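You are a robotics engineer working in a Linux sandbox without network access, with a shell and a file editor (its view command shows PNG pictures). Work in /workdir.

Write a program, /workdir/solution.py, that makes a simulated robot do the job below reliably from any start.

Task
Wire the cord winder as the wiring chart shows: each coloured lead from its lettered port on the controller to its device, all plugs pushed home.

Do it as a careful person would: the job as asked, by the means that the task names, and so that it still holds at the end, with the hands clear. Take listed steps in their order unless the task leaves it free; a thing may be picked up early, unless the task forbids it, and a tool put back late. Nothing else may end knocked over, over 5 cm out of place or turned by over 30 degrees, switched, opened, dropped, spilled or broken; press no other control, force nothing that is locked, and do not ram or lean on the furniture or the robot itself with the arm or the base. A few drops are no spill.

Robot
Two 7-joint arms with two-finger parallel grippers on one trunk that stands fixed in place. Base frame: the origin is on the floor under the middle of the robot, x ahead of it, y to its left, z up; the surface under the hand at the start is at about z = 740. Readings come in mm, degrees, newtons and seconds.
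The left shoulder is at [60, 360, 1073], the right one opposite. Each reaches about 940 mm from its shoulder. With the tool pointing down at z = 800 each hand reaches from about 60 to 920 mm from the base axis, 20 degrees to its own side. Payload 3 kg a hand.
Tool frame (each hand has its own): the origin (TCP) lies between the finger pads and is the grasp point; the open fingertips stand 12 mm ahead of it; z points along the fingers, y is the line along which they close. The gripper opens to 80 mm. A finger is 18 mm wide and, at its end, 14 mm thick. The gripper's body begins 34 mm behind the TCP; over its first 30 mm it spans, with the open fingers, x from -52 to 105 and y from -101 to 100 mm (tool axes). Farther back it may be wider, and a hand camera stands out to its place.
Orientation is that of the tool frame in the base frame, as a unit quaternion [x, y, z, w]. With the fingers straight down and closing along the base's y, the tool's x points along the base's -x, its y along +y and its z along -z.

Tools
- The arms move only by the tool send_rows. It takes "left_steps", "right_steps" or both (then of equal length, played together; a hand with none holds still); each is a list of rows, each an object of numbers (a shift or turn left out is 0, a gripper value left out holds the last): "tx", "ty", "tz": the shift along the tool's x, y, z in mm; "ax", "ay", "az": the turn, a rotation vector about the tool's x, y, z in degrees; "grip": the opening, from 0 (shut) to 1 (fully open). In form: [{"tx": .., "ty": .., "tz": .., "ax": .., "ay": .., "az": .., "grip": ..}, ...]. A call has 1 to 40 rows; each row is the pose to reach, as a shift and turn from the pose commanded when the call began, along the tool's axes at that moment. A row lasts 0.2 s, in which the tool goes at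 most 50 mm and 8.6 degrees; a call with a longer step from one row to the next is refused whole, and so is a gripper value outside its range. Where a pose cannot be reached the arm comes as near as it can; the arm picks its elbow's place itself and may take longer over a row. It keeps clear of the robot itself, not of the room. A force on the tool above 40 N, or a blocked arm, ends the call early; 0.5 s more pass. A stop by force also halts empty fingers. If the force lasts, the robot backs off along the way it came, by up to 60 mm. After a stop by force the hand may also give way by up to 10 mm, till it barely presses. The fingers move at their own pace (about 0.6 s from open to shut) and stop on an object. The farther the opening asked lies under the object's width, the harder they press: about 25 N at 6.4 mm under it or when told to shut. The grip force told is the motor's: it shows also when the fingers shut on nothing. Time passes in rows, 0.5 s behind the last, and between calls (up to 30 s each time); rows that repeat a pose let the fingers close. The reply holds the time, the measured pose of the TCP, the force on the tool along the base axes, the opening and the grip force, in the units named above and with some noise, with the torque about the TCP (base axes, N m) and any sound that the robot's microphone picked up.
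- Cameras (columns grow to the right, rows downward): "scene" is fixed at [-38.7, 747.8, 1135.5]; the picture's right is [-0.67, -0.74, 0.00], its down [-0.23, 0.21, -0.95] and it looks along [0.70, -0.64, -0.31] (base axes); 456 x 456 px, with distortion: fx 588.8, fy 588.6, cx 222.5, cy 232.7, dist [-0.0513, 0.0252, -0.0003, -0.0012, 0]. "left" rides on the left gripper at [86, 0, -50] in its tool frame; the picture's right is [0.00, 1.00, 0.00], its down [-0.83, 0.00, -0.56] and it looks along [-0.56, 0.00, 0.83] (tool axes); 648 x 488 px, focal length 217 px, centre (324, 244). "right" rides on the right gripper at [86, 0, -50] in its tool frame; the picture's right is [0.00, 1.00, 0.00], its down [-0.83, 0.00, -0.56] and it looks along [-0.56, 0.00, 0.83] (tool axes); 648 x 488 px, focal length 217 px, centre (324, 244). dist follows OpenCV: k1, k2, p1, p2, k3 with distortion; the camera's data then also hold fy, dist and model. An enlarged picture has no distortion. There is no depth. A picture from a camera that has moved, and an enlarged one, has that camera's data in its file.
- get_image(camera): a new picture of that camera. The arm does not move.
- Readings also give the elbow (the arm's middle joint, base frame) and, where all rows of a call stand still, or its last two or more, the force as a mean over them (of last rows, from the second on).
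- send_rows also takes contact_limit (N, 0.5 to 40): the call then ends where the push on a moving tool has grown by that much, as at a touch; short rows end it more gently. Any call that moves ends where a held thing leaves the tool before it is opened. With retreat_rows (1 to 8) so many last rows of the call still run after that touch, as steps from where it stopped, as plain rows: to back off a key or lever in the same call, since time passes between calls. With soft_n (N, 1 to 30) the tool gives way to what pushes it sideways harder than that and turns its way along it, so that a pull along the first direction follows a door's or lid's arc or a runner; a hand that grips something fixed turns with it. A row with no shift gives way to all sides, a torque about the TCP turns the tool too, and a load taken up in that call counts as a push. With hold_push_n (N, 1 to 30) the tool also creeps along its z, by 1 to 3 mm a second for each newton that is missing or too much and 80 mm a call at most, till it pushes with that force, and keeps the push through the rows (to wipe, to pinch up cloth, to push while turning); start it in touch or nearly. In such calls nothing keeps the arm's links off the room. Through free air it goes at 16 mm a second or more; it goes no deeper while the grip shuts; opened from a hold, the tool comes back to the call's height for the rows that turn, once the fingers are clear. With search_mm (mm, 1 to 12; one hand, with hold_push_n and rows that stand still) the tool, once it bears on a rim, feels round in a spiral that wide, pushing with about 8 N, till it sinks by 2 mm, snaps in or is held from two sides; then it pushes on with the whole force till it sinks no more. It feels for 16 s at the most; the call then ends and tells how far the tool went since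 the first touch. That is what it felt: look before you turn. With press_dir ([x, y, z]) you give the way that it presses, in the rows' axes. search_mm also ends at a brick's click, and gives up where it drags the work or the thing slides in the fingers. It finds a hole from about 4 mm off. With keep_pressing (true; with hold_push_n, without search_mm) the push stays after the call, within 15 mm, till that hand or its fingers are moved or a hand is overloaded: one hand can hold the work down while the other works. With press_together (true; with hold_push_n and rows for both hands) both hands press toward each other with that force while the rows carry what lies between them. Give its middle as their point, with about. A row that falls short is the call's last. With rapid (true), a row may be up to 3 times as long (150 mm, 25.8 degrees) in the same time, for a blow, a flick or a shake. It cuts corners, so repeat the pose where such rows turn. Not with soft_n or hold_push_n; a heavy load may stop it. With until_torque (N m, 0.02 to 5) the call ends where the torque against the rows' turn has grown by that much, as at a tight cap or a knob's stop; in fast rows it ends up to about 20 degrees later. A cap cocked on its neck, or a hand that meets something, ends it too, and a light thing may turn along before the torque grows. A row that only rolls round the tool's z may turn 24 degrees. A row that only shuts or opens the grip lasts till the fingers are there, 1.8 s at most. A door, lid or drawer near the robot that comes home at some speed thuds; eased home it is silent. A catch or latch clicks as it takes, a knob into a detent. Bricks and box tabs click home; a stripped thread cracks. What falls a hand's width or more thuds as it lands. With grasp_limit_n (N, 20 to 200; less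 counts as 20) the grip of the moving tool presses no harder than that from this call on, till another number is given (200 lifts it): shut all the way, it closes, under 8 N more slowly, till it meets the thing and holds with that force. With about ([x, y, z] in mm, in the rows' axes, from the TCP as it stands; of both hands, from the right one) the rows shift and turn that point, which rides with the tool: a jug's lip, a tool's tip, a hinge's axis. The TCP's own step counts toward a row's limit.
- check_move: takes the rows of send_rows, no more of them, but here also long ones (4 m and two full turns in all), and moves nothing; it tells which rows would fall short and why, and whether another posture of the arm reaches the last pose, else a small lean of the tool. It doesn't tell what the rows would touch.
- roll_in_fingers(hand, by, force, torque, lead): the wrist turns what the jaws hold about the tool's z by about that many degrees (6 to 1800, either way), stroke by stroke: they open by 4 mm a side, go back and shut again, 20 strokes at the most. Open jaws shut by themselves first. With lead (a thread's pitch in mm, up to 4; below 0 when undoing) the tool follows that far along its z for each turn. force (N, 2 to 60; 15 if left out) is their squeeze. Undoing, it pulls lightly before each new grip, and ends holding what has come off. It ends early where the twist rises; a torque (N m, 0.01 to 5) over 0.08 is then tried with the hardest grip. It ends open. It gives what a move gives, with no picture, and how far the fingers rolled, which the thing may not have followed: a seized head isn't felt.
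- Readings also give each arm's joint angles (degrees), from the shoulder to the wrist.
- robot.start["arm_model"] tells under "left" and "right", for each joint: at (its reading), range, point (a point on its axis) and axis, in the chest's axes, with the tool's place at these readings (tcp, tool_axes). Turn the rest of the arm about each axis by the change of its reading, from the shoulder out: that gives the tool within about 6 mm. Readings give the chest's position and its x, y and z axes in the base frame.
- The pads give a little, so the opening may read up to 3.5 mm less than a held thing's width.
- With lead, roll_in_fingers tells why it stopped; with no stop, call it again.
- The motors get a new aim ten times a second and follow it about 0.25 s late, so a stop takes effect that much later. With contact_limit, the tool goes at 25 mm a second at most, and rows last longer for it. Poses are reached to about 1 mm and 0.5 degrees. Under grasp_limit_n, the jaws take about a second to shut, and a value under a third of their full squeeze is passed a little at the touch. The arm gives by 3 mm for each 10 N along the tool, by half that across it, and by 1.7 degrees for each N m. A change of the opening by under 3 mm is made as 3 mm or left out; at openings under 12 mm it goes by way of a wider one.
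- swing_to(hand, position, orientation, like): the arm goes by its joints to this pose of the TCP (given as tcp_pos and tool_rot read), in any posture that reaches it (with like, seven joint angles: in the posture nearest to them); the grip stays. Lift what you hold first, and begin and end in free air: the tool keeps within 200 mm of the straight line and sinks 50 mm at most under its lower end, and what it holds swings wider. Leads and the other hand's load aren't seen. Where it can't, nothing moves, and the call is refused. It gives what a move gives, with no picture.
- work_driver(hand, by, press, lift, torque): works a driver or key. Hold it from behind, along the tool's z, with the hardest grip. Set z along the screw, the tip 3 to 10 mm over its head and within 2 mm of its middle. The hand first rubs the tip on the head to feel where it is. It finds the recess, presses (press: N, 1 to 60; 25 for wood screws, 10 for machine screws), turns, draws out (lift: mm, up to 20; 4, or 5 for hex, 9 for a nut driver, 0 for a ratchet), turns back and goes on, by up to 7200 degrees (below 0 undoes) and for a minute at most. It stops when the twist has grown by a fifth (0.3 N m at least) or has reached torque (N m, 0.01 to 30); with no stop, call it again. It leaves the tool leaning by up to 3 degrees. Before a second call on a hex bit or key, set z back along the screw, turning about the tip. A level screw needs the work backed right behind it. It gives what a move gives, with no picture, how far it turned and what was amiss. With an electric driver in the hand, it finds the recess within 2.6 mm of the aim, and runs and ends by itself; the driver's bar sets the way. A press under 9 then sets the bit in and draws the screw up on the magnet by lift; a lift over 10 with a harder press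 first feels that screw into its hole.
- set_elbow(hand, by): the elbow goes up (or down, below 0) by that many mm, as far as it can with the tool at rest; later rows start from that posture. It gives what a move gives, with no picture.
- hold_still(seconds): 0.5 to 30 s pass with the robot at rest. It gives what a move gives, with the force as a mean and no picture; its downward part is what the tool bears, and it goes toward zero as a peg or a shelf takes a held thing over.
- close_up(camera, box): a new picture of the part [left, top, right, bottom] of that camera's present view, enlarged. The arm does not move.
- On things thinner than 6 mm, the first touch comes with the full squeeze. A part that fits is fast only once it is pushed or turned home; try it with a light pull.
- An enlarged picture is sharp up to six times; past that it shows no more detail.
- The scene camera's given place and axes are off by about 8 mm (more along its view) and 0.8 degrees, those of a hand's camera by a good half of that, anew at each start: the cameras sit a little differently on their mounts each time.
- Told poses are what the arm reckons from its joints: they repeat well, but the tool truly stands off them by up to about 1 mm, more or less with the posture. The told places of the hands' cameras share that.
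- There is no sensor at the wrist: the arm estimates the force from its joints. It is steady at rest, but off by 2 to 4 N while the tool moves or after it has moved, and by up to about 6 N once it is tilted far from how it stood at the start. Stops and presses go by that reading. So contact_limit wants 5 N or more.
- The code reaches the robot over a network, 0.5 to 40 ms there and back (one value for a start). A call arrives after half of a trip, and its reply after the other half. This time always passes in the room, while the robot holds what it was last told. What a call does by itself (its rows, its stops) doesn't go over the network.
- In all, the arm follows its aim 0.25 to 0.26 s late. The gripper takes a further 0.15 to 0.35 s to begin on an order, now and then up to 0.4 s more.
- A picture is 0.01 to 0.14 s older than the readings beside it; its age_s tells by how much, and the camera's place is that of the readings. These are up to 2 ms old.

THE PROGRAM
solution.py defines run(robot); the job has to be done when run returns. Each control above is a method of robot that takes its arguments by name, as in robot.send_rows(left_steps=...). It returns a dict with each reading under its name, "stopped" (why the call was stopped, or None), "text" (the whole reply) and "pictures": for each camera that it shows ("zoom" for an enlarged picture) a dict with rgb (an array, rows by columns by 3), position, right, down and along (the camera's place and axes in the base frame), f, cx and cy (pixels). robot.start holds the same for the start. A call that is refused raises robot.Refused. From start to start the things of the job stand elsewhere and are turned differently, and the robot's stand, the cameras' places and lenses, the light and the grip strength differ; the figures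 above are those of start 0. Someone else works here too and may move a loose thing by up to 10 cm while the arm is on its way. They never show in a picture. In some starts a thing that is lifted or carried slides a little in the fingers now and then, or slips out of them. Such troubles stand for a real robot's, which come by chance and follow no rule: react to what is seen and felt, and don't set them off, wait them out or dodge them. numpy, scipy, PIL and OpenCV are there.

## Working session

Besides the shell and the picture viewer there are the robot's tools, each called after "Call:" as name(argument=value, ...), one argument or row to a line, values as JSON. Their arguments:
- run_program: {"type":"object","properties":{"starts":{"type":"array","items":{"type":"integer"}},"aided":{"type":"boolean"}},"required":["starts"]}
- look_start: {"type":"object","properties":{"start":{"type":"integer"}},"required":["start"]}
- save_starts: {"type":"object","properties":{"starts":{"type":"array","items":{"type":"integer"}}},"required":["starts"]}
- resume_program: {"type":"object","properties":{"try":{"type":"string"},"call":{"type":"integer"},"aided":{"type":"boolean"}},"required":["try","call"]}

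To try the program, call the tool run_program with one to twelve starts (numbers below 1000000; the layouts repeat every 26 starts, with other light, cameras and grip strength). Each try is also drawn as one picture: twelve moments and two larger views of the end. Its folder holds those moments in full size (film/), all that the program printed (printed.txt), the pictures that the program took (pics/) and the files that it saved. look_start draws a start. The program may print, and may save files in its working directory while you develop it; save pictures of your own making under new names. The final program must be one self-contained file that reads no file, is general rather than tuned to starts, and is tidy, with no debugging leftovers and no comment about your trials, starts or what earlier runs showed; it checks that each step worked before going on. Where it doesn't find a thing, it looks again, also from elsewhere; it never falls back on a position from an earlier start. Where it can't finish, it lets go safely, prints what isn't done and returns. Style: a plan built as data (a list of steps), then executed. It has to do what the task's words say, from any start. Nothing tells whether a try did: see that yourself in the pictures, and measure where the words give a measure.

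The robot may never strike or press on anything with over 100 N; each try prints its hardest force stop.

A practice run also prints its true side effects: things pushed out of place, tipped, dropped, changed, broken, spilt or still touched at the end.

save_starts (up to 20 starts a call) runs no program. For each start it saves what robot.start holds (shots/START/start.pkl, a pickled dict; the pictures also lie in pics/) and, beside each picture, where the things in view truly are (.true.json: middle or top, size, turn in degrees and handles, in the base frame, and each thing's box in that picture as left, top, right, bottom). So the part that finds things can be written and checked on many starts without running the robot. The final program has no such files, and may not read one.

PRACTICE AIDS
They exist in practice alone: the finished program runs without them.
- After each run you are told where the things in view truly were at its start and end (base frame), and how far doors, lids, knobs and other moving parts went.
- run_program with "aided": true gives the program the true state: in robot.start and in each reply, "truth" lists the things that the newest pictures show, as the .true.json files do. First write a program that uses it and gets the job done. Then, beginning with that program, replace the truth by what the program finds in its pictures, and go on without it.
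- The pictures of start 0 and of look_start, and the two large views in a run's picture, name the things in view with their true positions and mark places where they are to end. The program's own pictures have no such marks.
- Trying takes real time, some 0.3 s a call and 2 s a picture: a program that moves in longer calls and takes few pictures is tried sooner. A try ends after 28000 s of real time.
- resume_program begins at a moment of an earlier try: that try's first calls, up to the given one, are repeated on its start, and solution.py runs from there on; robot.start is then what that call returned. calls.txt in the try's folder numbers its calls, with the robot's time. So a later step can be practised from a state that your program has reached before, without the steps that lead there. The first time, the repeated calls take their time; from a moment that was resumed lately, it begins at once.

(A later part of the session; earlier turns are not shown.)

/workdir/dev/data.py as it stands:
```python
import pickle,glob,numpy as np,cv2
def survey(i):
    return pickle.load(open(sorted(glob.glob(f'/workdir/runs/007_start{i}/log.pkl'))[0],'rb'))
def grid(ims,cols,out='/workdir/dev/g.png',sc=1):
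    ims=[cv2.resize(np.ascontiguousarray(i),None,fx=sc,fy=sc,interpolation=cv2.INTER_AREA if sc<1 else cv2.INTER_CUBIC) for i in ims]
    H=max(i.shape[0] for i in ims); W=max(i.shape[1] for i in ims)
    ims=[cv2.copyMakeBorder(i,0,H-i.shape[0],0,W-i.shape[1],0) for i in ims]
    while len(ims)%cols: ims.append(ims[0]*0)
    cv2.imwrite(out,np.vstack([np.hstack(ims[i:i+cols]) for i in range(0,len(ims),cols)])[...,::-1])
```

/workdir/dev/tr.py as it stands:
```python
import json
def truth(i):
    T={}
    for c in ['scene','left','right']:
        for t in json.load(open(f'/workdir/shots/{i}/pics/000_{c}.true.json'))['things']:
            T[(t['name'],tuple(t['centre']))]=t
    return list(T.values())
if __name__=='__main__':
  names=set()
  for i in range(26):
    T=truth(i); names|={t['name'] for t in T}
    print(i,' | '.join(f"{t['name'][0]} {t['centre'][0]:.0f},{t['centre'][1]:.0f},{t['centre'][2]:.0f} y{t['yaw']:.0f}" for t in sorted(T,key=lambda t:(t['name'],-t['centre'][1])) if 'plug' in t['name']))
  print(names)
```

```bash
cd /workdir; cat > dev/fing.py <<'E'
import sys; sys.path.insert(0,'/workdir/dev')
from data import *
from scipy.spatial.transform import Rotation as Rot
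from scipy import ndimage as ndi, optimize
np.set_printoptions(precision=2,suppress=True,linewidth=200)
def mount(e):
    h=e['cam'];p=np.array(e['last'][h+'_tcp_pos']);R=Rot.from_quat(e['last'][h+'_tool_rot']).as_matrix()
    c=e['pic'];Rc=np.c_[c['right'],c['down'],c['along']]
    return R.T@(c['position']-p),R.T@Rc
a=np.radians(34.17); RM=np.array([[0,1,0],[-np.cos(a),0,-np.sin(a)],[-np.sin(a),0,np.cos(a)]]).T
def outline(w,g):
    t,t2,zb,xf,zt=g
    P=[];N=[];s=np.linspace(0,1,10)
    for sg in(1,-1):
        for k in s:
            P.append([8.75,sg*(w/2+t),-4+13*k]);N.append([0,sg,0])
            P.append([7-13*k,sg*(w/2+t2),zt]);N.append([0,sg,0])
        for k in s[::2]:
            P.append([8.75,sg*(w/2+2+5*k),zb]);N.append([0,0,1])
            P.append([xf,sg*(w/2+2+3.5*k),zt]);N.append([-1,0,0])
        for k in s[::5]:
            P.append([8.75,sg*(w/2+t2+0.25*(t-t2)+0.5*(t-t2)*k),zt]);N.append([0,0,-1])
    return np.array(P,float),np.array(N,float)
def proj(P,c,R,pic):
    q=(P-c[...,None,:])@R
    return q[...,:2]/q[...,2:]*pic['f']+[pic['cx']-.5,pic['cy']-.5]
def score(img,P,N,c,R,pic,d):
    a=proj(P+N*d,c,R,pic);b=proj(P-N*d,c,R,pic)
    f=lambda u:ndi.map_coordinates(img,[u[...,1],u[...,0]],order=1,mode='nearest')
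    return (f(a)-f(b)).mean(-1)
def prep(pic,s): return ndi.gaussian_filter(np.minimum(pic['rgb'].max(2).astype(np.float32),110),s)
if __name__=='__main__':
    D=[]
    g0=np.array([7.6,6.6,11.5,-8.75,-5.2])
    for i in range(12):
        L=survey(i)
        for h in('left','right'):
            E={e['tag']:e for e in L if e['cam']==h}
            pic=E['open']['pic'];img=prep(pic,1.5);P,N=outline(80,g0)
            G=np.stack(np.meshgrid(*[np.arange(-20,20.1,1.)]*3,indexing='ij'),-1).reshape(-1,3)+[86,0,-50]
            s=score(img,P,N,G,RM,pic,1.5);c=G[s.argmax()]
            D.append(dict(i=i,h=h,E=E,c=c,r=np.zeros(3),ims={k:prep(E[k]['pic'],{'open':.6,'f40':1.5,'f0':2}[k]) for k in('open','f40','f0')}))
    def tot(d,c,r,g,keys=('open','f40','f0'),dd=.35):
        R=RM@Rot.from_rotvec(r,degrees=True).as_matrix()
        return sum(score(d['ims'][k],*outline({'open':80,'f40':40,'f0':0}[k],g),c,R,d['E'][k]['pic'],dd) for k in keys)
    g=g0
    for it in range(3):
        for d in D:
            for dd in([1,.35] if it==0 else [.35]):
                x0=np.r_[d['c'],d['r'][1:]]
                x=optimize.minimize(lambda x:-tot(d,x[:3],np.r_[0,x[3:]],g,dd=dd),x0,method='Nelder-Mead',options=dict(initial_simplex=np.r_[[x0],x0+np.eye(5)*.4],xatol=.01,fatol=.01)).x
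                d['c']=x[:3];d['r']=np.r_[0,x[3:]]
        x=optimize.minimize(lambda x:-sum(tot(d,d['c'],d['r'],np.r_[x,-5.2]) for d in D),g[:4],method='Nelder-Mead',options=dict(initial_simplex=np.r_[[g[:4]],g[:4]+np.eye(4)*.3],xatol=.01,fatol=.1)).x
        g=np.r_[x,-5.2];print(g)
    ims=[]
    for d in D:
        x0=d['c'];x=optimize.minimize(lambda x:-tot(d,x,np.zeros(3),g,('open',),.5),x0,method='Nelder-Mead',options=dict(initial_simplex=np.r_[[x0],x0+np.eye(3)*.4],xatol=.01,fatol=.01)).x
        print(d['i'],d['h'],d['c'],d['r'],x-d['c'],mount(d['E']['open'])[0],round(tot(d,d['c'],d['r'],g)))
        if len(ims)<6:
          for k,w in(('f40',40),('f0',0)):
            im=d['E'][k]['pic']['rgb'].copy()
            for u in proj(outline(w,g)[0],d['c'],RM@Rot.from_rotvec(d['r'],degrees=True).as_matrix(),d['E'][k]['pic']): cv2.circle(im,tuple(int(round(v)) for v in u),1,(255,0,0),-1)
            ims.append(im[::-1,::-1])
    print(np.mean([d['c'] for d in D],0),np.std([d['c'] for d in D],0))
    grid(ims[:4],2)
    pickle.dump([{k:d[k] for k in('i','h','c','r')} for d in D],open('/workdir/dev/cal.pkl','wb'))
E
python3 dev/fing.py
```

```text
[ 7.67  6.67 11.46 -8.66 -5.2 ]
[ 7.75  6.71 11.45 -8.58 -5.2 ]
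[ 7.83  6.73 11.44 -8.46 -5.2 ]
0 left [ 84.36   0.4  -52.87] [ 0.    1.66 -1.26] [ 1.81  3.67 -0.81] [ 87.2  -0.2 -50.4] 102
0 right [ 86.03   1.01 -40.84] [0.   0.27 0.26] [0.33 0.01 0.12] [ 84.7  -0.5 -49.7] 72
1 left [ 73.84   0.9  -41.81] [ 0.    0.13 -0.07] [ 0.32 -0.34 -0.79] [ 86.1    0.43 -50.03] 92
1 right [ 85.43   1.43 -49.99] [ 0.   -0.3  -0.68] [ 0.35  0.25 -0.92] [ 86.7   -0.7  -49.97] 84
2 left [ 84.19  -1.23 -50.53] [ 0.   -0.46  0.36] [ 2.17 -1.01 -0.8 ] [ 86.8  -0.4 -50.2] 102
2 right [ 80.19  -0.49 -48.28] [0.   0.46 0.37] [ 2.33  0.5  -0.69] [ 84.7   0.4 -49.8] 98
3 left [ 85.83  -5.64 -49.29] [ 0.    1.55 -0.91] [ 1.63  2.92 -0.98] [ 86.7    0.23 -50.13] 78
3 right [ 93.    -2.14 -52.93] [ 0.   -0.62  0.61] [ 2.06 -1.67 -0.82] [ 83.09  -0.87 -46.84] 102
4 left [ 82.59  -1.53 -39.2 ] [ 0.   -1.81  1.02] [-1.03 -3.26 -0.93] [ 86.6   0.8 -50.2] 75
4 right [ 78.37   2.16 -43.91] [ 0.   -0.22  0.02] [ 2.17 -0.28 -0.7 ] [ 86.2  -1.3 -49.4] 100
5 left [ 82.77   2.85 -48.07] [ 0.   -1.42  1.3 ] [ 7.61  0.25 -3.42] [ 85.9   0.4 -50.4] 106
5 right [ 79.23   3.26 -43.11] [ 0.    0.09 -0.12] [ 0.6   0.27 -0.19] [ 87.1   -0.33 -50.23] 95
6 left [ 83.94   2.68 -49.43] [0.   0.14 0.32] [ 2.21  0.26 -0.68] [ 85.8    0.03 -50.2 ] 103
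6 right [ 82.74  -0.   -43.2 ] [0.   0.66 0.05] [ 2.07  1.01 -0.93] [ 86.8    0.1  -49.77] 89
7 left [ 83.36   0.56 -48.29] [ 0.   -0.31  0.22] [ 2.08 -0.43 -0.78] [ 86.     0.97 -50.4 ] 102
7 right [ 85.72   2.64 -50.79] [ 0.   -0.68 -0.16] [ 0.56 -0.12  0.12] [ 87.4  -0.7 -49.5] 106
8 left [ 78.51   0.92 -41.11] [ 0.   -1.22  0.18] [ 1.72 -1.92 -0.7 ] [ 86.6   0.5 -50.2] 97
8 right [ 79.59  -3.02 -38.08] [0.   1.05 0.43] [ 2.07  1.27 -0.73] [ 86.1  -1.  -49.7] 76
9 left [ 82.66   0.84 -51.95] [ 0.    0.01 -0.05] [ 1.99  0.2  -0.82] [ 87.1   -0.07 -50.3 ] 94
9 right [ 79.23   2.1  -48.75] [ 0.   -0.   -0.27] [ 1.63  0.24 -0.64] [ 84.9   -0.6  -49.47] 105
10 left [ 81.67   4.61 -50.22] [ 0.   -0.75  0.97] [ 2.26 -1.55 -0.69] [ 86.    -0.97 -50.3 ] 99
10 right [ 84.79   0.44 -50.93] [ 0.    0.49 -0.24] [ 1.76  0.99 -0.77] [ 86.2   1.4 -49.5] 106
11 left [ 84.14  -1.09 -54.2 ] [ 0.   -1.39  0.75] [ 1.51 -2.71 -0.84] [ 86.4  -0.7 -50.3] 98
11 right [ 82.87   4.78 -44.47] [ 0.   -1.23  0.07] [ 1.95 -1.9  -0.74] [ 85.3   1.1 -49.4] 95
[ 82.71   0.69 -47.18] [3.61 2.34 4.61]
```

View /workdir/dev/g.png

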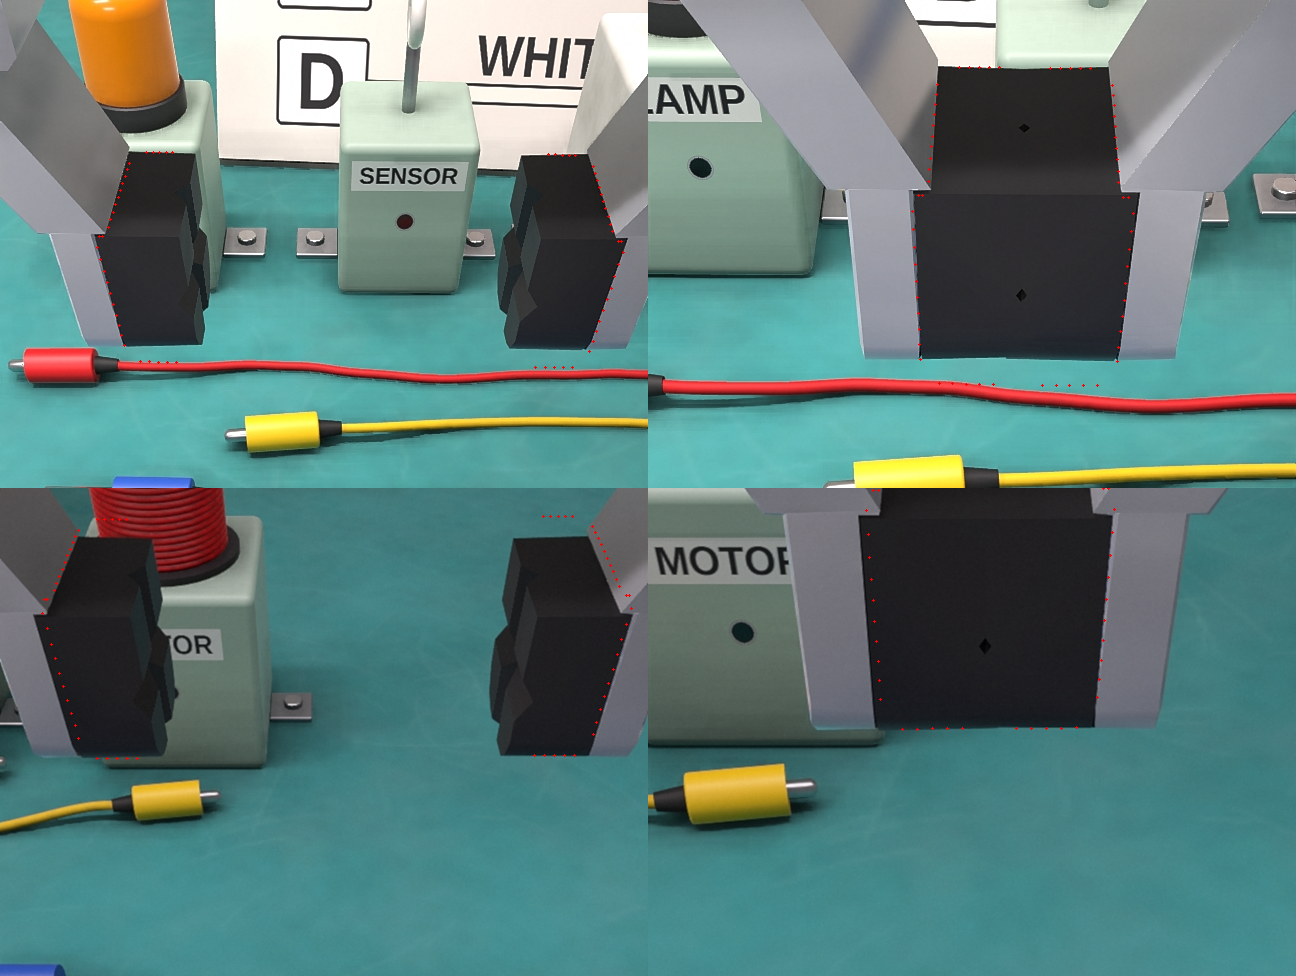

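```bash
cd /workdir; python3 - <<'E'
import sys; sys.path.insert(0,'dev')
from fing import *
L=survey(0)
for h,F in (('left',dict(crease=[(96,234),(625,241),(265,191),(487,193)],bottom=[(123,345),(588,349),(272,359),(469,361)],far=[(128,152),(596,155),(289,68),(461,69)],step=[(108,234),(613,241),(283,191),(473,193)])),
   ('right',dict(crease=[(37,614-488),(633,614-488),(859-648,516-488),(1112-648,516-488)],bottom=[(72,754-488),(586,755-488),(874-648,727-488),(1094-648,726-488)]))):
  E={e['tag']:e for e in L if e['cam']==h}
  print(E['f40']['last'][h+'_width'],E['f0']['last'][h+'_width'],E['f40']['pic']['f'],E['f0']['pic']['f'])
  for k,pts in F.items():
    n=[]
    for (u,v),t in zip(pts,['f40','f40','f0','f0']):
        p=E[t]['pic'];n.append([(647.5-u-p['cx'])/p['f'],(487.5-v-p['cy'])/p['f'],1])
    n=np.array(n);s40=n[0,0]-n[1,0];s0=n[2,0]-n[3,0];D=40/(s40-s0)
    print(h,k,'D',round(D,1),'t',round(s0*D/2,2),RM@(n[:2].mean(0)*D),RM@(n[2:].mean(0)*D))
E
```

```text
40.0 0.0 781.5 1172.3
left crease D 82.0 t 7.77 [-75.84  -3.88  47.68] [-75.95  -3.67  47.6 ]
left bottom D 93.7 t 7.87 [-75.74  -3.84  61.82] [-75.62  -3.76  61.9 ]
left far D 88.5 t 6.49 [-89.65  -4.36  46.07] [-89.61  -3.89  46.1 ]
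left step D 82.6 t 6.7 [-76.37  -3.91  48.02] [-76.49  -3.84  47.94]
40.0 0.0 781.5 1172.3
right crease D 73.2 t 7.89 [-76.25  -1.08  36.65] [-76.19  -0.87  36.69]
right bottom D 85.1 t 7.99 [-76.05  -0.6   51.23] [-75.99  -0.91  51.27]
```

```bash
cd /workdir; python3 - <<'E'
import re
s=open('dev/fing.py').read()
s=s.replace('''    t,t2,zb,xf,zt=g''','''    t,t2,zb,xf,zt=g''').replace("-4+13*k]","-2+12*k]").replace("P.append([7-13*k,sg*(w/2+t2),zt])","P.append([7.5-11*k,sg*(w/2+t2),zt-1.3*k-.1])").replace("P.append([xf,sg*(w/2+2+3.5*k),zt])","P.append([xf,sg*(w/2+2+3.5*k),zt-1.6])")
s=s.replace("g0=np.array([7.6,6.6,11.5,-8.75,-5.2])","g0=np.array([7.85,6.6,11.5,-5.1,-2.8])").replace("np.r_[x,-5.2]","np.r_[x,-2.8]")
open('dev/fing.py','w').write(s)
E
python3 dev/fing.py
```

```text
[ 7.97  6.6  11.49 -5.01 -2.8 ]
[ 8.01  6.61 11.53 -4.97 -2.8 ]
[ 8.04  6.62 11.59 -4.94 -2.8 ]
0 left [ 85.11   5.04 -50.64] [ 0.   -0.76 -0.05] [ 1.48 -0.94 -1.04] [ 87.2  -0.2 -50.4] 129
0 right [ 85.04   2.31 -40.  ] [ 0.   -0.69  0.58] [ 1.52 -1.29 -0.6 ] [ 84.7  -0.5 -49.7] 118
1 left [ 74.66   1.45 -40.08] [ 0.   -0.51 -0.58] [ 1.04 -0.02  0.06] [ 86.1    0.43 -50.03] 118
1 right [ 84.38   3.69 -48.06] [ 0.   -1.06  1.  ] [ 1.63 -2.1  -1.04] [ 86.7   -0.7  -49.97] 128
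2 left [ 85.15  -2.25 -48.5 ] [0.   0.1  0.15] [ 1.48 -0.02 -0.91] [ 86.8  -0.4 -50.2] 128
2 right [ 81.38   0.05 -46.27] [0.   0.14 0.47] [ 1.38 -0.1  -0.94] [ 84.7   0.4 -49.8] 126
3 left [ 83.88  -2.35 -47.58] [ 0.   -0.22 -0.22] [ 1.46 -0.22 -0.86] [ 86.7    0.23 -50.13] 123
3 right [ 93.96  -3.47 -50.96] [ 0.   -0.08  0.06] [ 1.49 -0.35 -0.88] [ 83.09  -0.87 -46.84] 130
4 left [ 80.27  -7.42 -37.41] [ 0.    1.82 -0.32] [ 1.5   2.49 -0.86] [ 86.6   0.8 -50.2] 110
4 right [ 79.71   2.17 -42.03] [ 0.   -0.18  0.07] [ 1.21 -0.25 -0.64] [ 86.2  -1.3 -49.4] 132
5 left [ 83.75  -0.08 -46.06] [0.   0.1  0.32] [ 1.24 -0.22 -0.81] [ 85.9   0.4 -50.4] 133
5 right [ 79.25   3.64 -40.8 ] [ 0.   -0.11  0.05] [ 0.94 -0.08 -0.47] [ 87.1   -0.33 -50.23] 126
6 left [ 85.08   3.33 -47.46] [ 0.   -0.21  0.46] [ 1.32 -0.46 -0.77] [ 85.8    0.03 -50.2 ] 133
6 right [ 83.68   2.37 -41.51] [ 0.   -0.84  0.31] [ 1.52 -1.29 -0.79] [ 86.8    0.1  -49.77] 112
7 left [ 84.53  -0.64 -46.33] [ 0.    0.3  -0.18] [ 1.35  0.77 -0.68] [ 86.     0.97 -50.4 ] 133
7 right [ 86.52   4.23 -48.66] [ 0.   -1.51  0.26] [ 0.45  0.75 -0.02] [ 87.4  -0.7 -49.5] 144
8 left [ 79.38  -0.97 -39.41] [ 0.   -0.02 -0.21] [ 1.14  0.02 -0.59] [ 86.6   0.5 -50.2] 117
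8 right [ 80.78  -0.65 -36.67] [ 0.   -0.46  0.9 ] [ 1.14 -1.27 -0.13] [ 86.1  -1.  -49.7] 88
9 left [ 83.86   0.37 -49.91] [ 0.    0.26 -0.19] [ 1.24  0.69 -0.84] [ 87.1   -0.07 -50.3 ] 122
9 right [ 80.06   2.3  -46.61] [ 0.   -0.11 -0.16] [ 1.24  0.06 -0.72] [ 84.9   -0.6  -49.47] 128
10 left [ 82.99   2.57 -48.26] [0.   0.34 0.34] [ 1.19  0.37 -0.82] [ 86.    -0.97 -50.3 ] 129
10 right [ 85.67   1.44 -48.86] [ 0.   -0.04  0.07] [ 1.31 -0.04 -0.84] [ 86.2   1.4 -49.5] 139
11 left [ 84.74  -1.18 -52.02] [ 0.   -1.32  0.77] [ 1.33 -2.66 -0.98] [ 86.4  -0.7 -50.3] 122
11 right [ 83.46   5.62 -42.42] [ 0.   -1.67  0.32] [ 0.69  0.33 -0.21] [ 85.3   1.1 -49.4] 120
[ 83.22   0.9  -45.27] [3.52 2.93 4.43]
```

```bash
cd /workdir; cat > dev/holes1.py <<'E'
import sys; sys.path.insert(0,'/workdir/dev')
from fing import *
cal={(d['i'],d['h']):d for d in pickle.load(open('/workdir/dev/cal.pkl','rb'))}
def campose(e,c,r=(0,0,0)):
    h=e['cam'];p=np.array(e['last'][h+'_tcp_pos']);R=Rot.from_quat(e['last'][h+'_tool_rot']).as_matrix()
    return p+R@c,R@RM@Rot.from_rotvec(r,degrees=True).as_matrix()
def blobs(pic):
    g=pic['rgb'].astype(np.float32).mean(2)
    bg=cv2.morphologyEx(g,cv2.MORPH_CLOSE,np.ones((13,13)))
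    k=1-g/np.maximum(bg,20)
    n,lab,st,cen=cv2.connectedComponentsWithStats((k>.35).astype(np.uint8))
    out=[]
    for j in range(1,n):
        x,y,w,h,a=st[j]
        if 5<a<90 and a>.5*w*h and max(w,h)<2.2*min(w,h):
            m=ndi.binary_dilation(lab==j)*np.clip(k-.1,0,1);out.append(ndi.center_of_mass(m)[::-1])
    return np.array(out)
if __name__=='__main__':
  ims=[]
  for i in range(12):
    pts=[]
    for e in survey(i):
        if e['tag'] not in('row0','row1'): continue
        p,R=campose(e,cal[i,e['cam']]['c']);pic=e['pic'];b=blobs(pic)
        d=np.c_[(b+.5-[324,244])/pic['f'],np.ones(len(b))]@R.T
        P=p+d*((775-p[2])/d[:,2])[:,None]
        pts+=[q for q in P if 600<q[0]<900 and abs(q[1]-p[1])<280]
        if i in(1,8):
            im=pic['rgb'].copy()
            for u in b: cv2.circle(im,tuple(int(round(v)) for v in u),6,(255,0,255),1)
            ims.append(im[::-1,::-1][50:300])
    pts=np.array(pts)
    x=max(pts[:,0],key=lambda x:(abs(pts[:,0]-x)<8).sum())
    q=pts[abs(pts[:,0]-x)<12];q=q[np.argsort(-q[:,1])]
    gs=np.split(q,np.where(np.diff(q[:,1])<-15)[0]+1)
    m=np.array([g.mean(0) for g in gs])
    print(i,'x',m[:,0].round(),'y0',m[0,1].round(),'dy',np.diff(m[:,1]).round())
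  grid(ims,2)
E
python3 dev/holes1.py
```

```text
0 x [703. 702. 699. 698. 698. 697. 691. 697. 687. 696.] y0 394.0 dy [-121. -113.  -47.  -47.  -45.  -80.  -36.  -60.  -75.]
1 x [801. 800. 797. 799. 799. 799. 802. 803.] y0 240.0 dy [-118. -112.  -46.  -47.  -47. -119. -136.]
2 x [696. 696. 696. 695. 696. 697. 689. 698. 692. 694. 699.] y0 241.0 dy [-122. -112.  -45.  -47.  -47.  -22.  -95.  -31.  -38.  -67.]
3 x [694. 693. 684. 693. 693. 693. 694. 684. 696. 697.] y0 241.0 dy [-121.  -28.  -83.  -46.  -46.  -46.  -51.  -66. -136.]
4 x [795. 799. 801. 800. 801. 801. 800. 799.] y0 237.0 dy [-119. -111.  -44.  -47.  -47. -116. -136.]
5 x [793. 794. 798. 798. 800. 800. 801. 802.] y0 341.0 dy [-120. -111.  -47.  -45.  -45. -119. -139.]
6 x [792. 798. 798. 800. 801. 800. 800. 799.] y0 288.0 dy [-116. -114.  -44.  -45.  -47. -119. -135.]
7 x [794. 795. 798. 797. 797. 796. 799. 798.] y0 390.0 dy [-120. -108.  -47.  -47.  -47. -114. -135.]
8 x [699. 697. 688. 688. 696. 696. 697. 698. 700. 699.] y0 244.0 dy [-123.  -28.  -49.  -35.  -45.  -47.  -47. -119. -135.]
9 x [694. 695. 685. 694. 695. 696. 695. 694. 688. 695.] y0 288.0 dy [-118.  -87.  -26.  -45.  -45.  -47. -118.  -40.  -95.]
10 x [693. 686. 696. 697. 697. 697. 697. 689. 698. 698.] y0 238.0 dy [ -83.  -36. -111.  -44.  -47.  -47.  -47.  -69. -136.]
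11 x [797. 797. 803. 803. 803. 803. 806. 805.] y0 395.0 dy [-121. -108.  -48.  -48.  -48. -114. -138.]
```

View /workdir/dev/g.png

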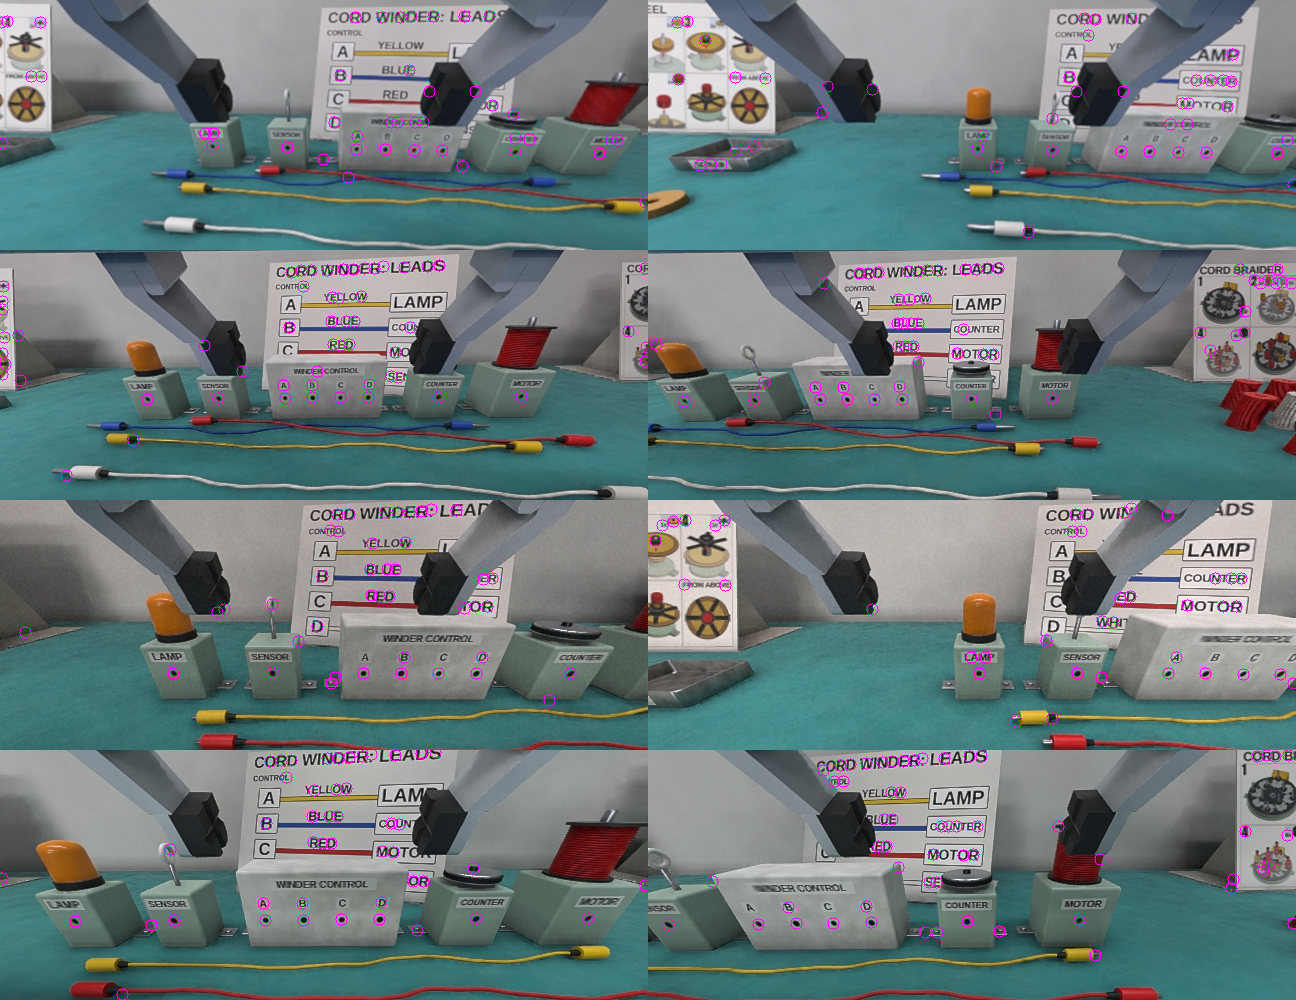

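```bash
cd /workdir; cat > dev/col.py <<'E'
import sys; sys.path.insert(0,'/workdir/dev')
from holes1 import *
from tr import truth
import collections
C=collections.defaultdict(list)
for i in range(12):
    T=[t for t in truth(i) if 'plug' in t['name']]
    for e in survey(i):
        if e['tag'] not in('top','open'): continue
        p,R=campose(e,cal[i,e['cam']]['c']);pic=e['pic'];rgb=pic['rgb'].astype(float)
        def at(P):
            q=(np.array(P)-p)@R;u=q[:2]/q[2]*pic['f']+[323.5,243.5]
            if 5<u[0]<640 and 5<u[1]<300: return rgb[int(u[1])-1:int(u[1])+2,int(u[0])-1:int(u[0])+2].mean((0,1))
        tb=[at([x,y,740]) for x in(560,600,640) for y in p[1]+np.arange(-150,151,30)]
        tb=np.median([t for t in tb if t is not None],0);C['table'].append(np.r_[tb,tb])
        for t in T:
            c=np.array(t['centre'])
            if t['size'][2]>60: c[1]-=10*np.sign(c[1])
            v=at(c)
            if v is not None and abs(c[1]-p[1])<200: C[t['name']].append(np.r_[v,tb])
for k,v in C.items():
    v=np.array(v);q=lambda a:np.percentile(a,[0,10,50,90,100]).round(2)
    print(k,len(v),'med',np.median(v[:,:3],0),'\n   R/G',q(v[:,0]/v[:,1]),'B/G',q(v[:,2]/v[:,1]),'max/tableG',q(v[:,:3].max(1)/v[:,4]),'G',q(v[:,1]))
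E
python3 dev/col.py
```

```text
table 48 med [ 61.33 123.08 125.72] 
   R/G [0.47 0.48 0.5  0.57 0.61] B/G [0.94 0.96 1.03 1.07 1.25] max/tableG [1.   1.   1.03 1.07 1.25] G [ 88.33  97.46 123.08 145.78 163.67]
blue plug 38 med [ 47.39  75.89 152.  ] 
   R/G [0.5  0.57 0.61 0.71 0.77] B/G [1.8  1.86 2.04 2.19 2.3 ] max/tableG [0.94 1.1  1.38 1.6  1.65] G [ 57.89  62.72  75.89  98.16 116.11]
yellow plug 29 med [201.11 161.78  56.  ] 
   R/G [1.07 1.18 1.21 1.26 1.31] B/G [0.21 0.24 0.32 0.38 0.39] max/tableG [1.38 1.6  1.8  1.93 2.11] G [133.56 149.16 161.78 198.91 236.67]
white plug 43 med [213.33 207.33 205.67] 
   R/G [0.77 1.01 1.02 1.07 1.09] B/G [0.92 0.93 0.99 1.01 1.04] max/tableG [1.25 1.5  1.83 2.04 2.27] G [153.44 180.36 207.33 240.93 254.67]
red plug 29 med [186.44  46.22  50.  ] 
   R/G [2.95 3.33 3.96 5.29 6.44] B/G [1.01 1.04 1.1  1.16 1.21] max/tableG [1.32 1.43 1.62 1.84 1.9 ] G [25.33 29.42 46.22 62.98 83.11]
```

```bash
cd /workdir; cat > dev/gauge.py <<'E'
import sys; sys.path.insert(0,'/workdir/dev')
from holes1 import *
import json
def ramp(x,a,b): return np.clip((x-a)/(b-a),0,1)
def maps(rgb):
    r,g,b=np.moveaxis(rgb.astype(np.float32)+4,-1,0)
    red=ramp(1-g/r,.3,.55); yel=ramp(1-b/g,.2,.5)*(1-red); blu=ramp(1-g/b,.22,.42)*(1-red)
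    grey=ramp(r/g,.66,.88); table=(1-grey)*(1-blu)*(1-yel)
    white=grey*(1-red)*(1-yel)*(1-blu)*ramp(g,50,90)
    return dict(red=red,yellow=yel,blue=blu,white=white,table=table)
def miss(o,d,c,a):
    w=o-c;wa=w@a;da=d@a;wp=w-wa*a;dp=d-da[:,None]*a;n=np.maximum((dp*dp).sum(1),1e-6)
    t=-(dp@wp)/n;rho=np.linalg.norm(wp+t[:,None]*dp,axis=1)
    h=np.sqrt(np.maximum(7.5**2-rho**2,0)/n)*abs(da)
    return np.maximum(rho-7.5,(abs(wa+t*da)-h-15)*np.sqrt(n))
def plugs_truth(i):
    T={}
    for c in ['scene','left','right']:
        for t in json.load(open(f'/workdir/shots/{i}/pics/000_{c}.true.json'))['things']: T[(t['name'],tuple(t['centre']))]=t
    T=list(T.values());out=[]
    for t in T:
        if 'plug' not in t['name']: continue
        col=t['name'].split()[0];c=np.array(t['centre'])
        ld=[l for l in T if l['name']==col+' lead'][0];e=min(np.array(ld['corners']),key=lambda e:np.linalg.norm(e-c))
        a=(c-e)/np.linalg.norm(c-e)
        out.append((col,c-a*(t['size'][2]-50)/2,a))
    return out
if __name__=='__main__':
  res=[]
  for i in range(12):
    T=plugs_truth(i)
    for h in('left','right'):
        obs=[];E=[e for e in survey(i) if e['cam']==h and e['box'] is None];c0=cal[i,h]['c']
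        for e in E:
            p,R=campose(e,c0);pic=e['pic'];M=maps(pic['rgb'])
            for col,c,a in T:
                q=(c-p)@R;u=q[:2]/q[2]*pic['f']+[323.5,243.5]
                if not(40<u[0]<608 and 20<u[1]<290): continue
                k=int(26*pic['f']/q[2]*1.3)
                vv,uu=np.mgrid[max(0,int(u[1])-k):int(u[1])+k,max(0,int(u[0])-k):min(648,int(u[0])+k)]
                d=np.c_[(uu.ravel()-323.5)/pic['f'],(vv.ravel()-243.5)/pic['f'],np.ones(uu.size)]@R.T;d/=np.linalg.norm(d,axis=1)[:,None]
                w=(M[col]-M['table'])[vv,uu].ravel();soft=.6*q[2]/pic['f']
                def f(x):
                    aa=np.array([np.cos(x[2]/15),np.sin(x[2]/15),0])
                    return -(w*(.5-.5*np.tanh(miss(p,d,np.r_[x[:2],747.5],aa)/soft))).sum()
                x0=np.r_[c[:2],np.arctan2(a[1],a[0])*15]
                x=optimize.minimize(f,x0,method='Nelder-Mead',options=dict(initial_simplex=np.r_[[x0],x0+np.eye(3)*3],xatol=.02,fatol=.01)).x
                qq=(np.r_[x[:2],747.5]-p)@R
                obs.append((e,np.r_[c[:2],747.5],qq[:2]/qq[2]*217.1,x[:2]-c[:2],(x[2]-x0[2])/15*57.3))
        def r(x):
            o=[]
            for e,c,u,*_ in obs:
                p,R=campose(e,x[:3],x[3:6]);q=(c-p)@R;o.append(q[:2]/q[2]*217.1-u)
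            return np.r_[np.concatenate(o),x[3:6]*.5]
        s=optimize.least_squares(r,np.r_[c0,0,0,0],loss='soft_l1',f_scale=.7)
        err=np.array([o[3] for o in obs])
        # finger point as seen by the camera -> tool frame through the world-calibrated pose
        F=np.array([8.75,0,4.]);Rw=RM@Rot.from_rotvec(s.x[3:6],degrees=True).as_matrix()
        Rf=RM@Rot.from_rotvec(cal[i,h]['r'],degrees=True).as_matrix()
        g=s.x[:3]+Rw@(Rf.T@(F-c0))-F
        print(i,h,len(obs),'cam',s.x[:3],'rot',s.x[3:6],'gauge',g,'rms',s.fun.std().round(2),'err',np.median(err,0))
        res.append(np.r_[s.x,g])
  print(np.mean(res,0),np.std(res,0))
  pickle.dump(res,open('/workdir/dev/world_cal.pkl','wb'))
E
python3 dev/gauge.py
```

```text
0 left 14 cam [ 88.57   2.77 -55.55] rot [ 0.41  0.4  -0.46] gauge [ 3.79 -0.25 -4.31] rms 0.33 err [ 4.35 -0.47]
0 right 14 cam [ 88.36   0.39 -43.48] rot [-0.07  0.18 -0.11] gauge [ 3.25 -0.25 -3.56] rms 0.44 err [1.92 1.01]
1 left 11 cam [ 76.7    0.18 -41.7 ] rot [ 0.12 -0.13 -0.99] gauge [ 2.12 -0.57 -1.48] rms 0.38 err [1.3 3.2]
1 right 17 cam [ 89.45   0.18 -49.8 ] rot [-0.37  0.46  0.06] gauge [ 4.67 -0.71 -2.21] rms 0.39 err [1.71 1.03]
2 left 14 cam [ 88.48  -1.82 -51.81] rot [-0.02 -0.12  0.26] gauge [ 3.31  0.03 -3.33] rms 0.35 err [ 2.75 -0.17]
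2 right 14 cam [ 85.16   0.24 -50.04] rot [-0.19  0.08  0.4 ] gauge [ 3.62  0.15 -4.01] rms 0.42 err [ 2.32 -0.69]
3 left 14 cam [ 87.63  -2.88 -50.65] rot [-0.57  0.06 -0.26] gauge [ 3.25 -0.1  -3.83] rms 0.46 err [-0.09  0.61]
3 right 14 cam [ 98.17  -3.06 -55.16] rot [-0.26 -0.24  0.18] gauge [ 3.95  0.08 -4.58] rms 0.35 err [2.22 2.1 ]
4 left 13 cam [ 83.94  -5.99 -40.36] rot [-0.22  0.31  0.35] gauge [ 3.36 -0.96 -3.12] rms 0.2 err [ 0.42 -2.65]
4 right 13 cam [ 83.15   2.95 -44.67] rot [-0.12 -0.14 -0.05] gauge [ 3.33  0.9  -2.79] rms 0.29 err [1.68 0.99]
5 left 14 cam [ 86.77   0.46 -49.39] rot [-0.19 -0.14  0.41] gauge [ 2.85  0.14 -3.58] rms 0.21 err [-0.79 -1.09]
5 right 14 cam [ 81.39   3.28 -44.01] rot [0.15 0.15 0.13] gauge [ 2.26 -0.05 -3.  ] rms 0.27 err [ 1.74 -0.39]
6 left 13 cam [ 88.69   2.56 -50.1 ] rot [-0.4   0.35  0.13] gauge [ 3.21  0.26 -3.17] rms 0.34 err [-0.37 -1.24]
6 right 15 cam [ 86.25  -0.46 -44.86] rot [ 0.16  0.14 -0.31] gauge [ 2.67 -1.06 -3.12] rms 0.25 err [1.51 2.85]
7 left 16 cam [ 87.82  -2.37 -49.74] rot [-0.2   0.28 -0.13] gauge [ 3.11 -1.8  -3.68] rms 0.31 err [-0.3  -0.86]
7 right 14 cam [ 89.79   1.2  -52.4 ] rot [ 0.07 -0.22 -0.31] gauge [ 3.27 -0.72 -3.6 ] rms 0.19 err [2.24 4.16]
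8 left 12 cam [ 81.91  -0.77 -42.37] rot [ 0.18 -0.26 -0.13] gauge [ 2.67 -0.16 -2.73] rms 0.34 err [2.55 1.66]
8 right 13 cam [ 82.85  -1.41 -40.31] rot [0.27 0.1  0.45] gauge [ 2.28  0.26 -3.3 ] rms 0.45 err [3.14 0.74]
9 left 13 cam [ 86.61  -0.66 -53.52] rot [-0.28  0.57 -0.21] gauge [ 2.48 -0.56 -3.99] rms 0.27 err [ 0.05 -2.04]
9 right 13 cam [ 84.2    3.27 -49.75] rot [-0.24 -0.21 -0.35] gauge [ 3.92  0.93 -3.45] rms 0.31 err [2.75 0.53]
10 left 14 cam [ 86.68   2.03 -51.32] rot [-0.37  0.48  0.36] gauge [ 3.35 -0.33 -3.54] rms 0.3 err [ 1.06 -1.39]
10 right 14 cam [ 89.33   1.22 -52.86] rot [ 0.02  0.1  -0.01] gauge [ 3.68  0.03 -3.96] rms 0.26 err [2.82 0.83]
11 left 18 cam [ 87.73  -4.29 -56.14] rot [0.09 0.1  0.21] gauge [ 3.12 -0.59 -4.05] rms 0.4 err [1.01 1.87]
11 right 13 cam [ 85.82   2.77 -46.96] rot [ 0.58 -0.13 -0.36] gauge [ 2.73 -0.25 -3.72] rms 0.27 err [3.88 3.63]
[ 86.48  -0.01 -48.62  -0.06   0.09  -0.03   3.18  -0.23  -3.42] [3.91 2.45 4.74 0.27 0.25 0.34 0.59 0.58 0.66]
```

```bash
cd /workdir; cat > dev/fing2.py <<'E'
import sys; sys.path.insert(0,'/workdir/dev')
from fing import *
W=np.array(pickle.load(open('/workdir/dev/world_cal.pkl','rb')))
def outline(w,g):
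    t,t2,zb,xf,zf,xc,zc=g
    P=[];N=[];s=np.linspace(.08,.92,10)
    for sg in(1,-1):
        for k in s:
            P.append([xc,sg*(w/2+t),zc+(zb-zc)*k]);N.append([0,sg,0])
            P.append([xc+(xf-xc)*k,sg*(w/2+t2),zc+(zf-zc)*k]);N.append([0,sg,0])
        for k in s[::2]:
            P.append([xc,sg*(w/2+2+6*k),zb]);N.append([0,0,1])
            P.append([xf,sg*(w/2+2+5*k),zf]);N.append([-1,0,0])
    return np.array(P,float),np.array(N,float)
def prep(pic,s): return ndi.gaussian_filter(np.minimum(pic['rgb'].max(2).astype(np.float32),160),s)
D=[];k=0
for i in range(12):
    L=survey(i)
    for h in('left','right'):
        E={e['tag']:e for e in L if e['cam']==h}
        D.append(dict(i=i,h=h,E=E,c=W[k,:3].copy(),w=W[k,:3],R=RM@Rot.from_rotvec(W[k,3:6],degrees=True).as_matrix(),ims={k:prep(E[k]['pic'],{'f40':1.5}.get(k,.6)) for k in('open','f40','row0','row1','top')}));k+=1
def tot(d,c,g,keys=('open','f40','f40','top'),dd=.4,R=None):
    return sum(score(d['ims'][k],*outline({'f40':40}.get(k,80),g),c,d['R'] if R is None else R,d['E'][k]['pic'],dd) for k in keys)
def nm(f,x0,st): return optimize.minimize(f,x0,method='Nelder-Mead',options=dict(initial_simplex=np.r_[[x0],x0+np.eye(len(x0))*st],xatol=.005,fatol=.01,maxfev=2000)).x
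g=np.array([9.2,7.9,11.7,-5.7,-5,8.75,-3.4])
for dd in(1.5,.8,.4):
    g=nm(lambda x:-sum(tot(d,d['c'],x,dd=dd) for d in D),g,.4);print(g)
    for d in D: d['c']=nm(lambda c:-tot(d,c,g,dd=dd),d['c'],.5)
for it in range(2):
    g=nm(lambda x:-sum(tot(d,d['c'],x) for d in D),g,.2)
    for d in D: d['c']=nm(lambda c:-tot(d,c,g),d['c'],.3)
    e=np.array([d['c']-d['w'] for d in D]);print(g,e.mean(0),e.std(0))
o=np.array([nm(lambda c:-tot(d,c,g,('open','top','row0','row1')),d['c'],.3)-d['c'] for d in D]);print('open only',o.mean(0),o.std(0))
E
python3 dev/fing2.py
```

```text
[ 8.83  9.06  9.94 -8.93 -4.53  9.66 -3.73]
[ 9.56  8.55 10.96 -9.33 -4.35  7.89 -4.21]
[ 9.53  8.28 11.02 -9.1  -4.48  7.92 -4.44]
[ 9.5   8.26 10.98 -9.01 -4.52  7.98 -4.46] [-0.35  0.2   0.07] [0.47 0.53 0.54]
[ 9.5   8.24 10.97 -8.95 -4.54  7.98 -4.47] [-0.35  0.2   0.07] [0.47 0.53 0.54]
open only [ 0.07 -0.   -0.03] [0.07 0.03 0.04]
```

```bash
cd /workdir; cat > dev/tmpl.py <<'E'
import sys; sys.path.insert(0,'/workdir/dev')
from holes1 import *
W=np.array(pickle.load(open('/workdir/dev/world_cal.pkl','rb')))
S=np.array([0,120,231,277,323,369,487,623.])
X=[697,797,697,697,797,797,797,797,697,697,697,797];Y=[390,240,240,240,240,340,290,390,240,290,240,390]
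out=[]
for i in range(12):
    rays=[[] for _ in S]
    for e in survey(i):
        if e['tag'] not in('row0','row1','top','open'): continue
        w=W[2*i+(e['cam']=='right')];p,R=campose(e,w[:3],w[3:6]);pic=e['pic'];b=blobs(pic)
        for k,s in enumerate(S):
            q=(np.array([X[i],Y[i]-s,775])-p)@R;u=q[:2]/q[2]*217.1+[323.5,243.5]
            j=np.linalg.norm(b-u,axis=1).argmin()
            if np.linalg.norm(b[j]-u)<4 and u[1]<300:
                d=R@np.r_[(b[j]-[323.5,243.5])/217.1,1];rays[k].append((p,d/np.linalg.norm(d)))
    P=[]
    for r in rays:
        A=sum(np.eye(3)-np.outer(d,d) for p,d in r);bb=sum((np.eye(3)-np.outer(d,d))@p for p,d in r)
        P.append(np.linalg.solve(A,bb) if len(r)>2 else np.full(3,np.nan))
    out.append(np.array(P)-[X[i],Y[i],0])
out=np.array(out);print(np.nanmedian(out,0).T);print(np.nanstd(out,0).T)
# orthophoto of the face plane and of the tops
i=0;ims=[]
for e in survey(i):
    if e['tag'] in('row1',):
        w=W[2*i+(e['cam']=='right')];p,R=campose(e,w[:3],w[3:6])
        zz,yy=np.mgrid[900:730:-.5,450:-300:-.5];P=np.stack([np.full(yy.shape,696.),yy,zz],-1)
        q=(P-p)@R;u=(q[...,:2]/q[...,2:]*217.1+[323.5,243.5]).astype(np.float32)
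        im=cv2.remap(e['pic']['rgb'],u[...,0],u[...,1],cv2.INTER_CUBIC)
        for z in range(740,900,20): cv2.line(im,(0,(900-z)*2),(20,(900-z)*2),(255,0,0));cv2.putText(im,str(z),(22,(900-z)*2+4),0,.4,(255,0,0))
        for s in range(-40,700,20): x=int((450-390+s)*2);cv2.line(im,(x,325),(x,340),(255,255,0));cv2.putText(im,str(s),(x-10,322),0,.33,(255,255,0))
        ims.append(im)
grid(ims,1)
E
python3 dev/tmpl.py
```

```text
[[    nan   -9.55   -9.82   -9.64   -9.63   -9.43   -9.98   -9.59]
 [    nan -120.35 -231.36 -277.27 -323.28 -369.33 -485.23 -619.99]
 [    nan  779.37  779.42  779.39  779.4   779.42  779.5   779.17]]
[[ nan 0.45 0.76 0.69 0.72 0.68 0.31 0.56]
 [ nan 0.11 0.12 0.14 0.12 0.15 0.09 0.35]
 [ nan 0.21 0.11 0.05 0.09 0.05 0.22 0.26]]/workdir/dev/tmpl.py:22: RuntimeWarning: All-NaN slice encountered
  out=np.array(out);print(np.nanmedian(out,0).T);print(np.nanstd(out,0).T)
numpy/lib/_nanfunctions_impl.py:2015: RuntimeWarning: Degrees of freedom <= 0 for slice.
  var = nanvar(a, axis=axis, dtype=dtype, out=out, ddof=ddof,
```

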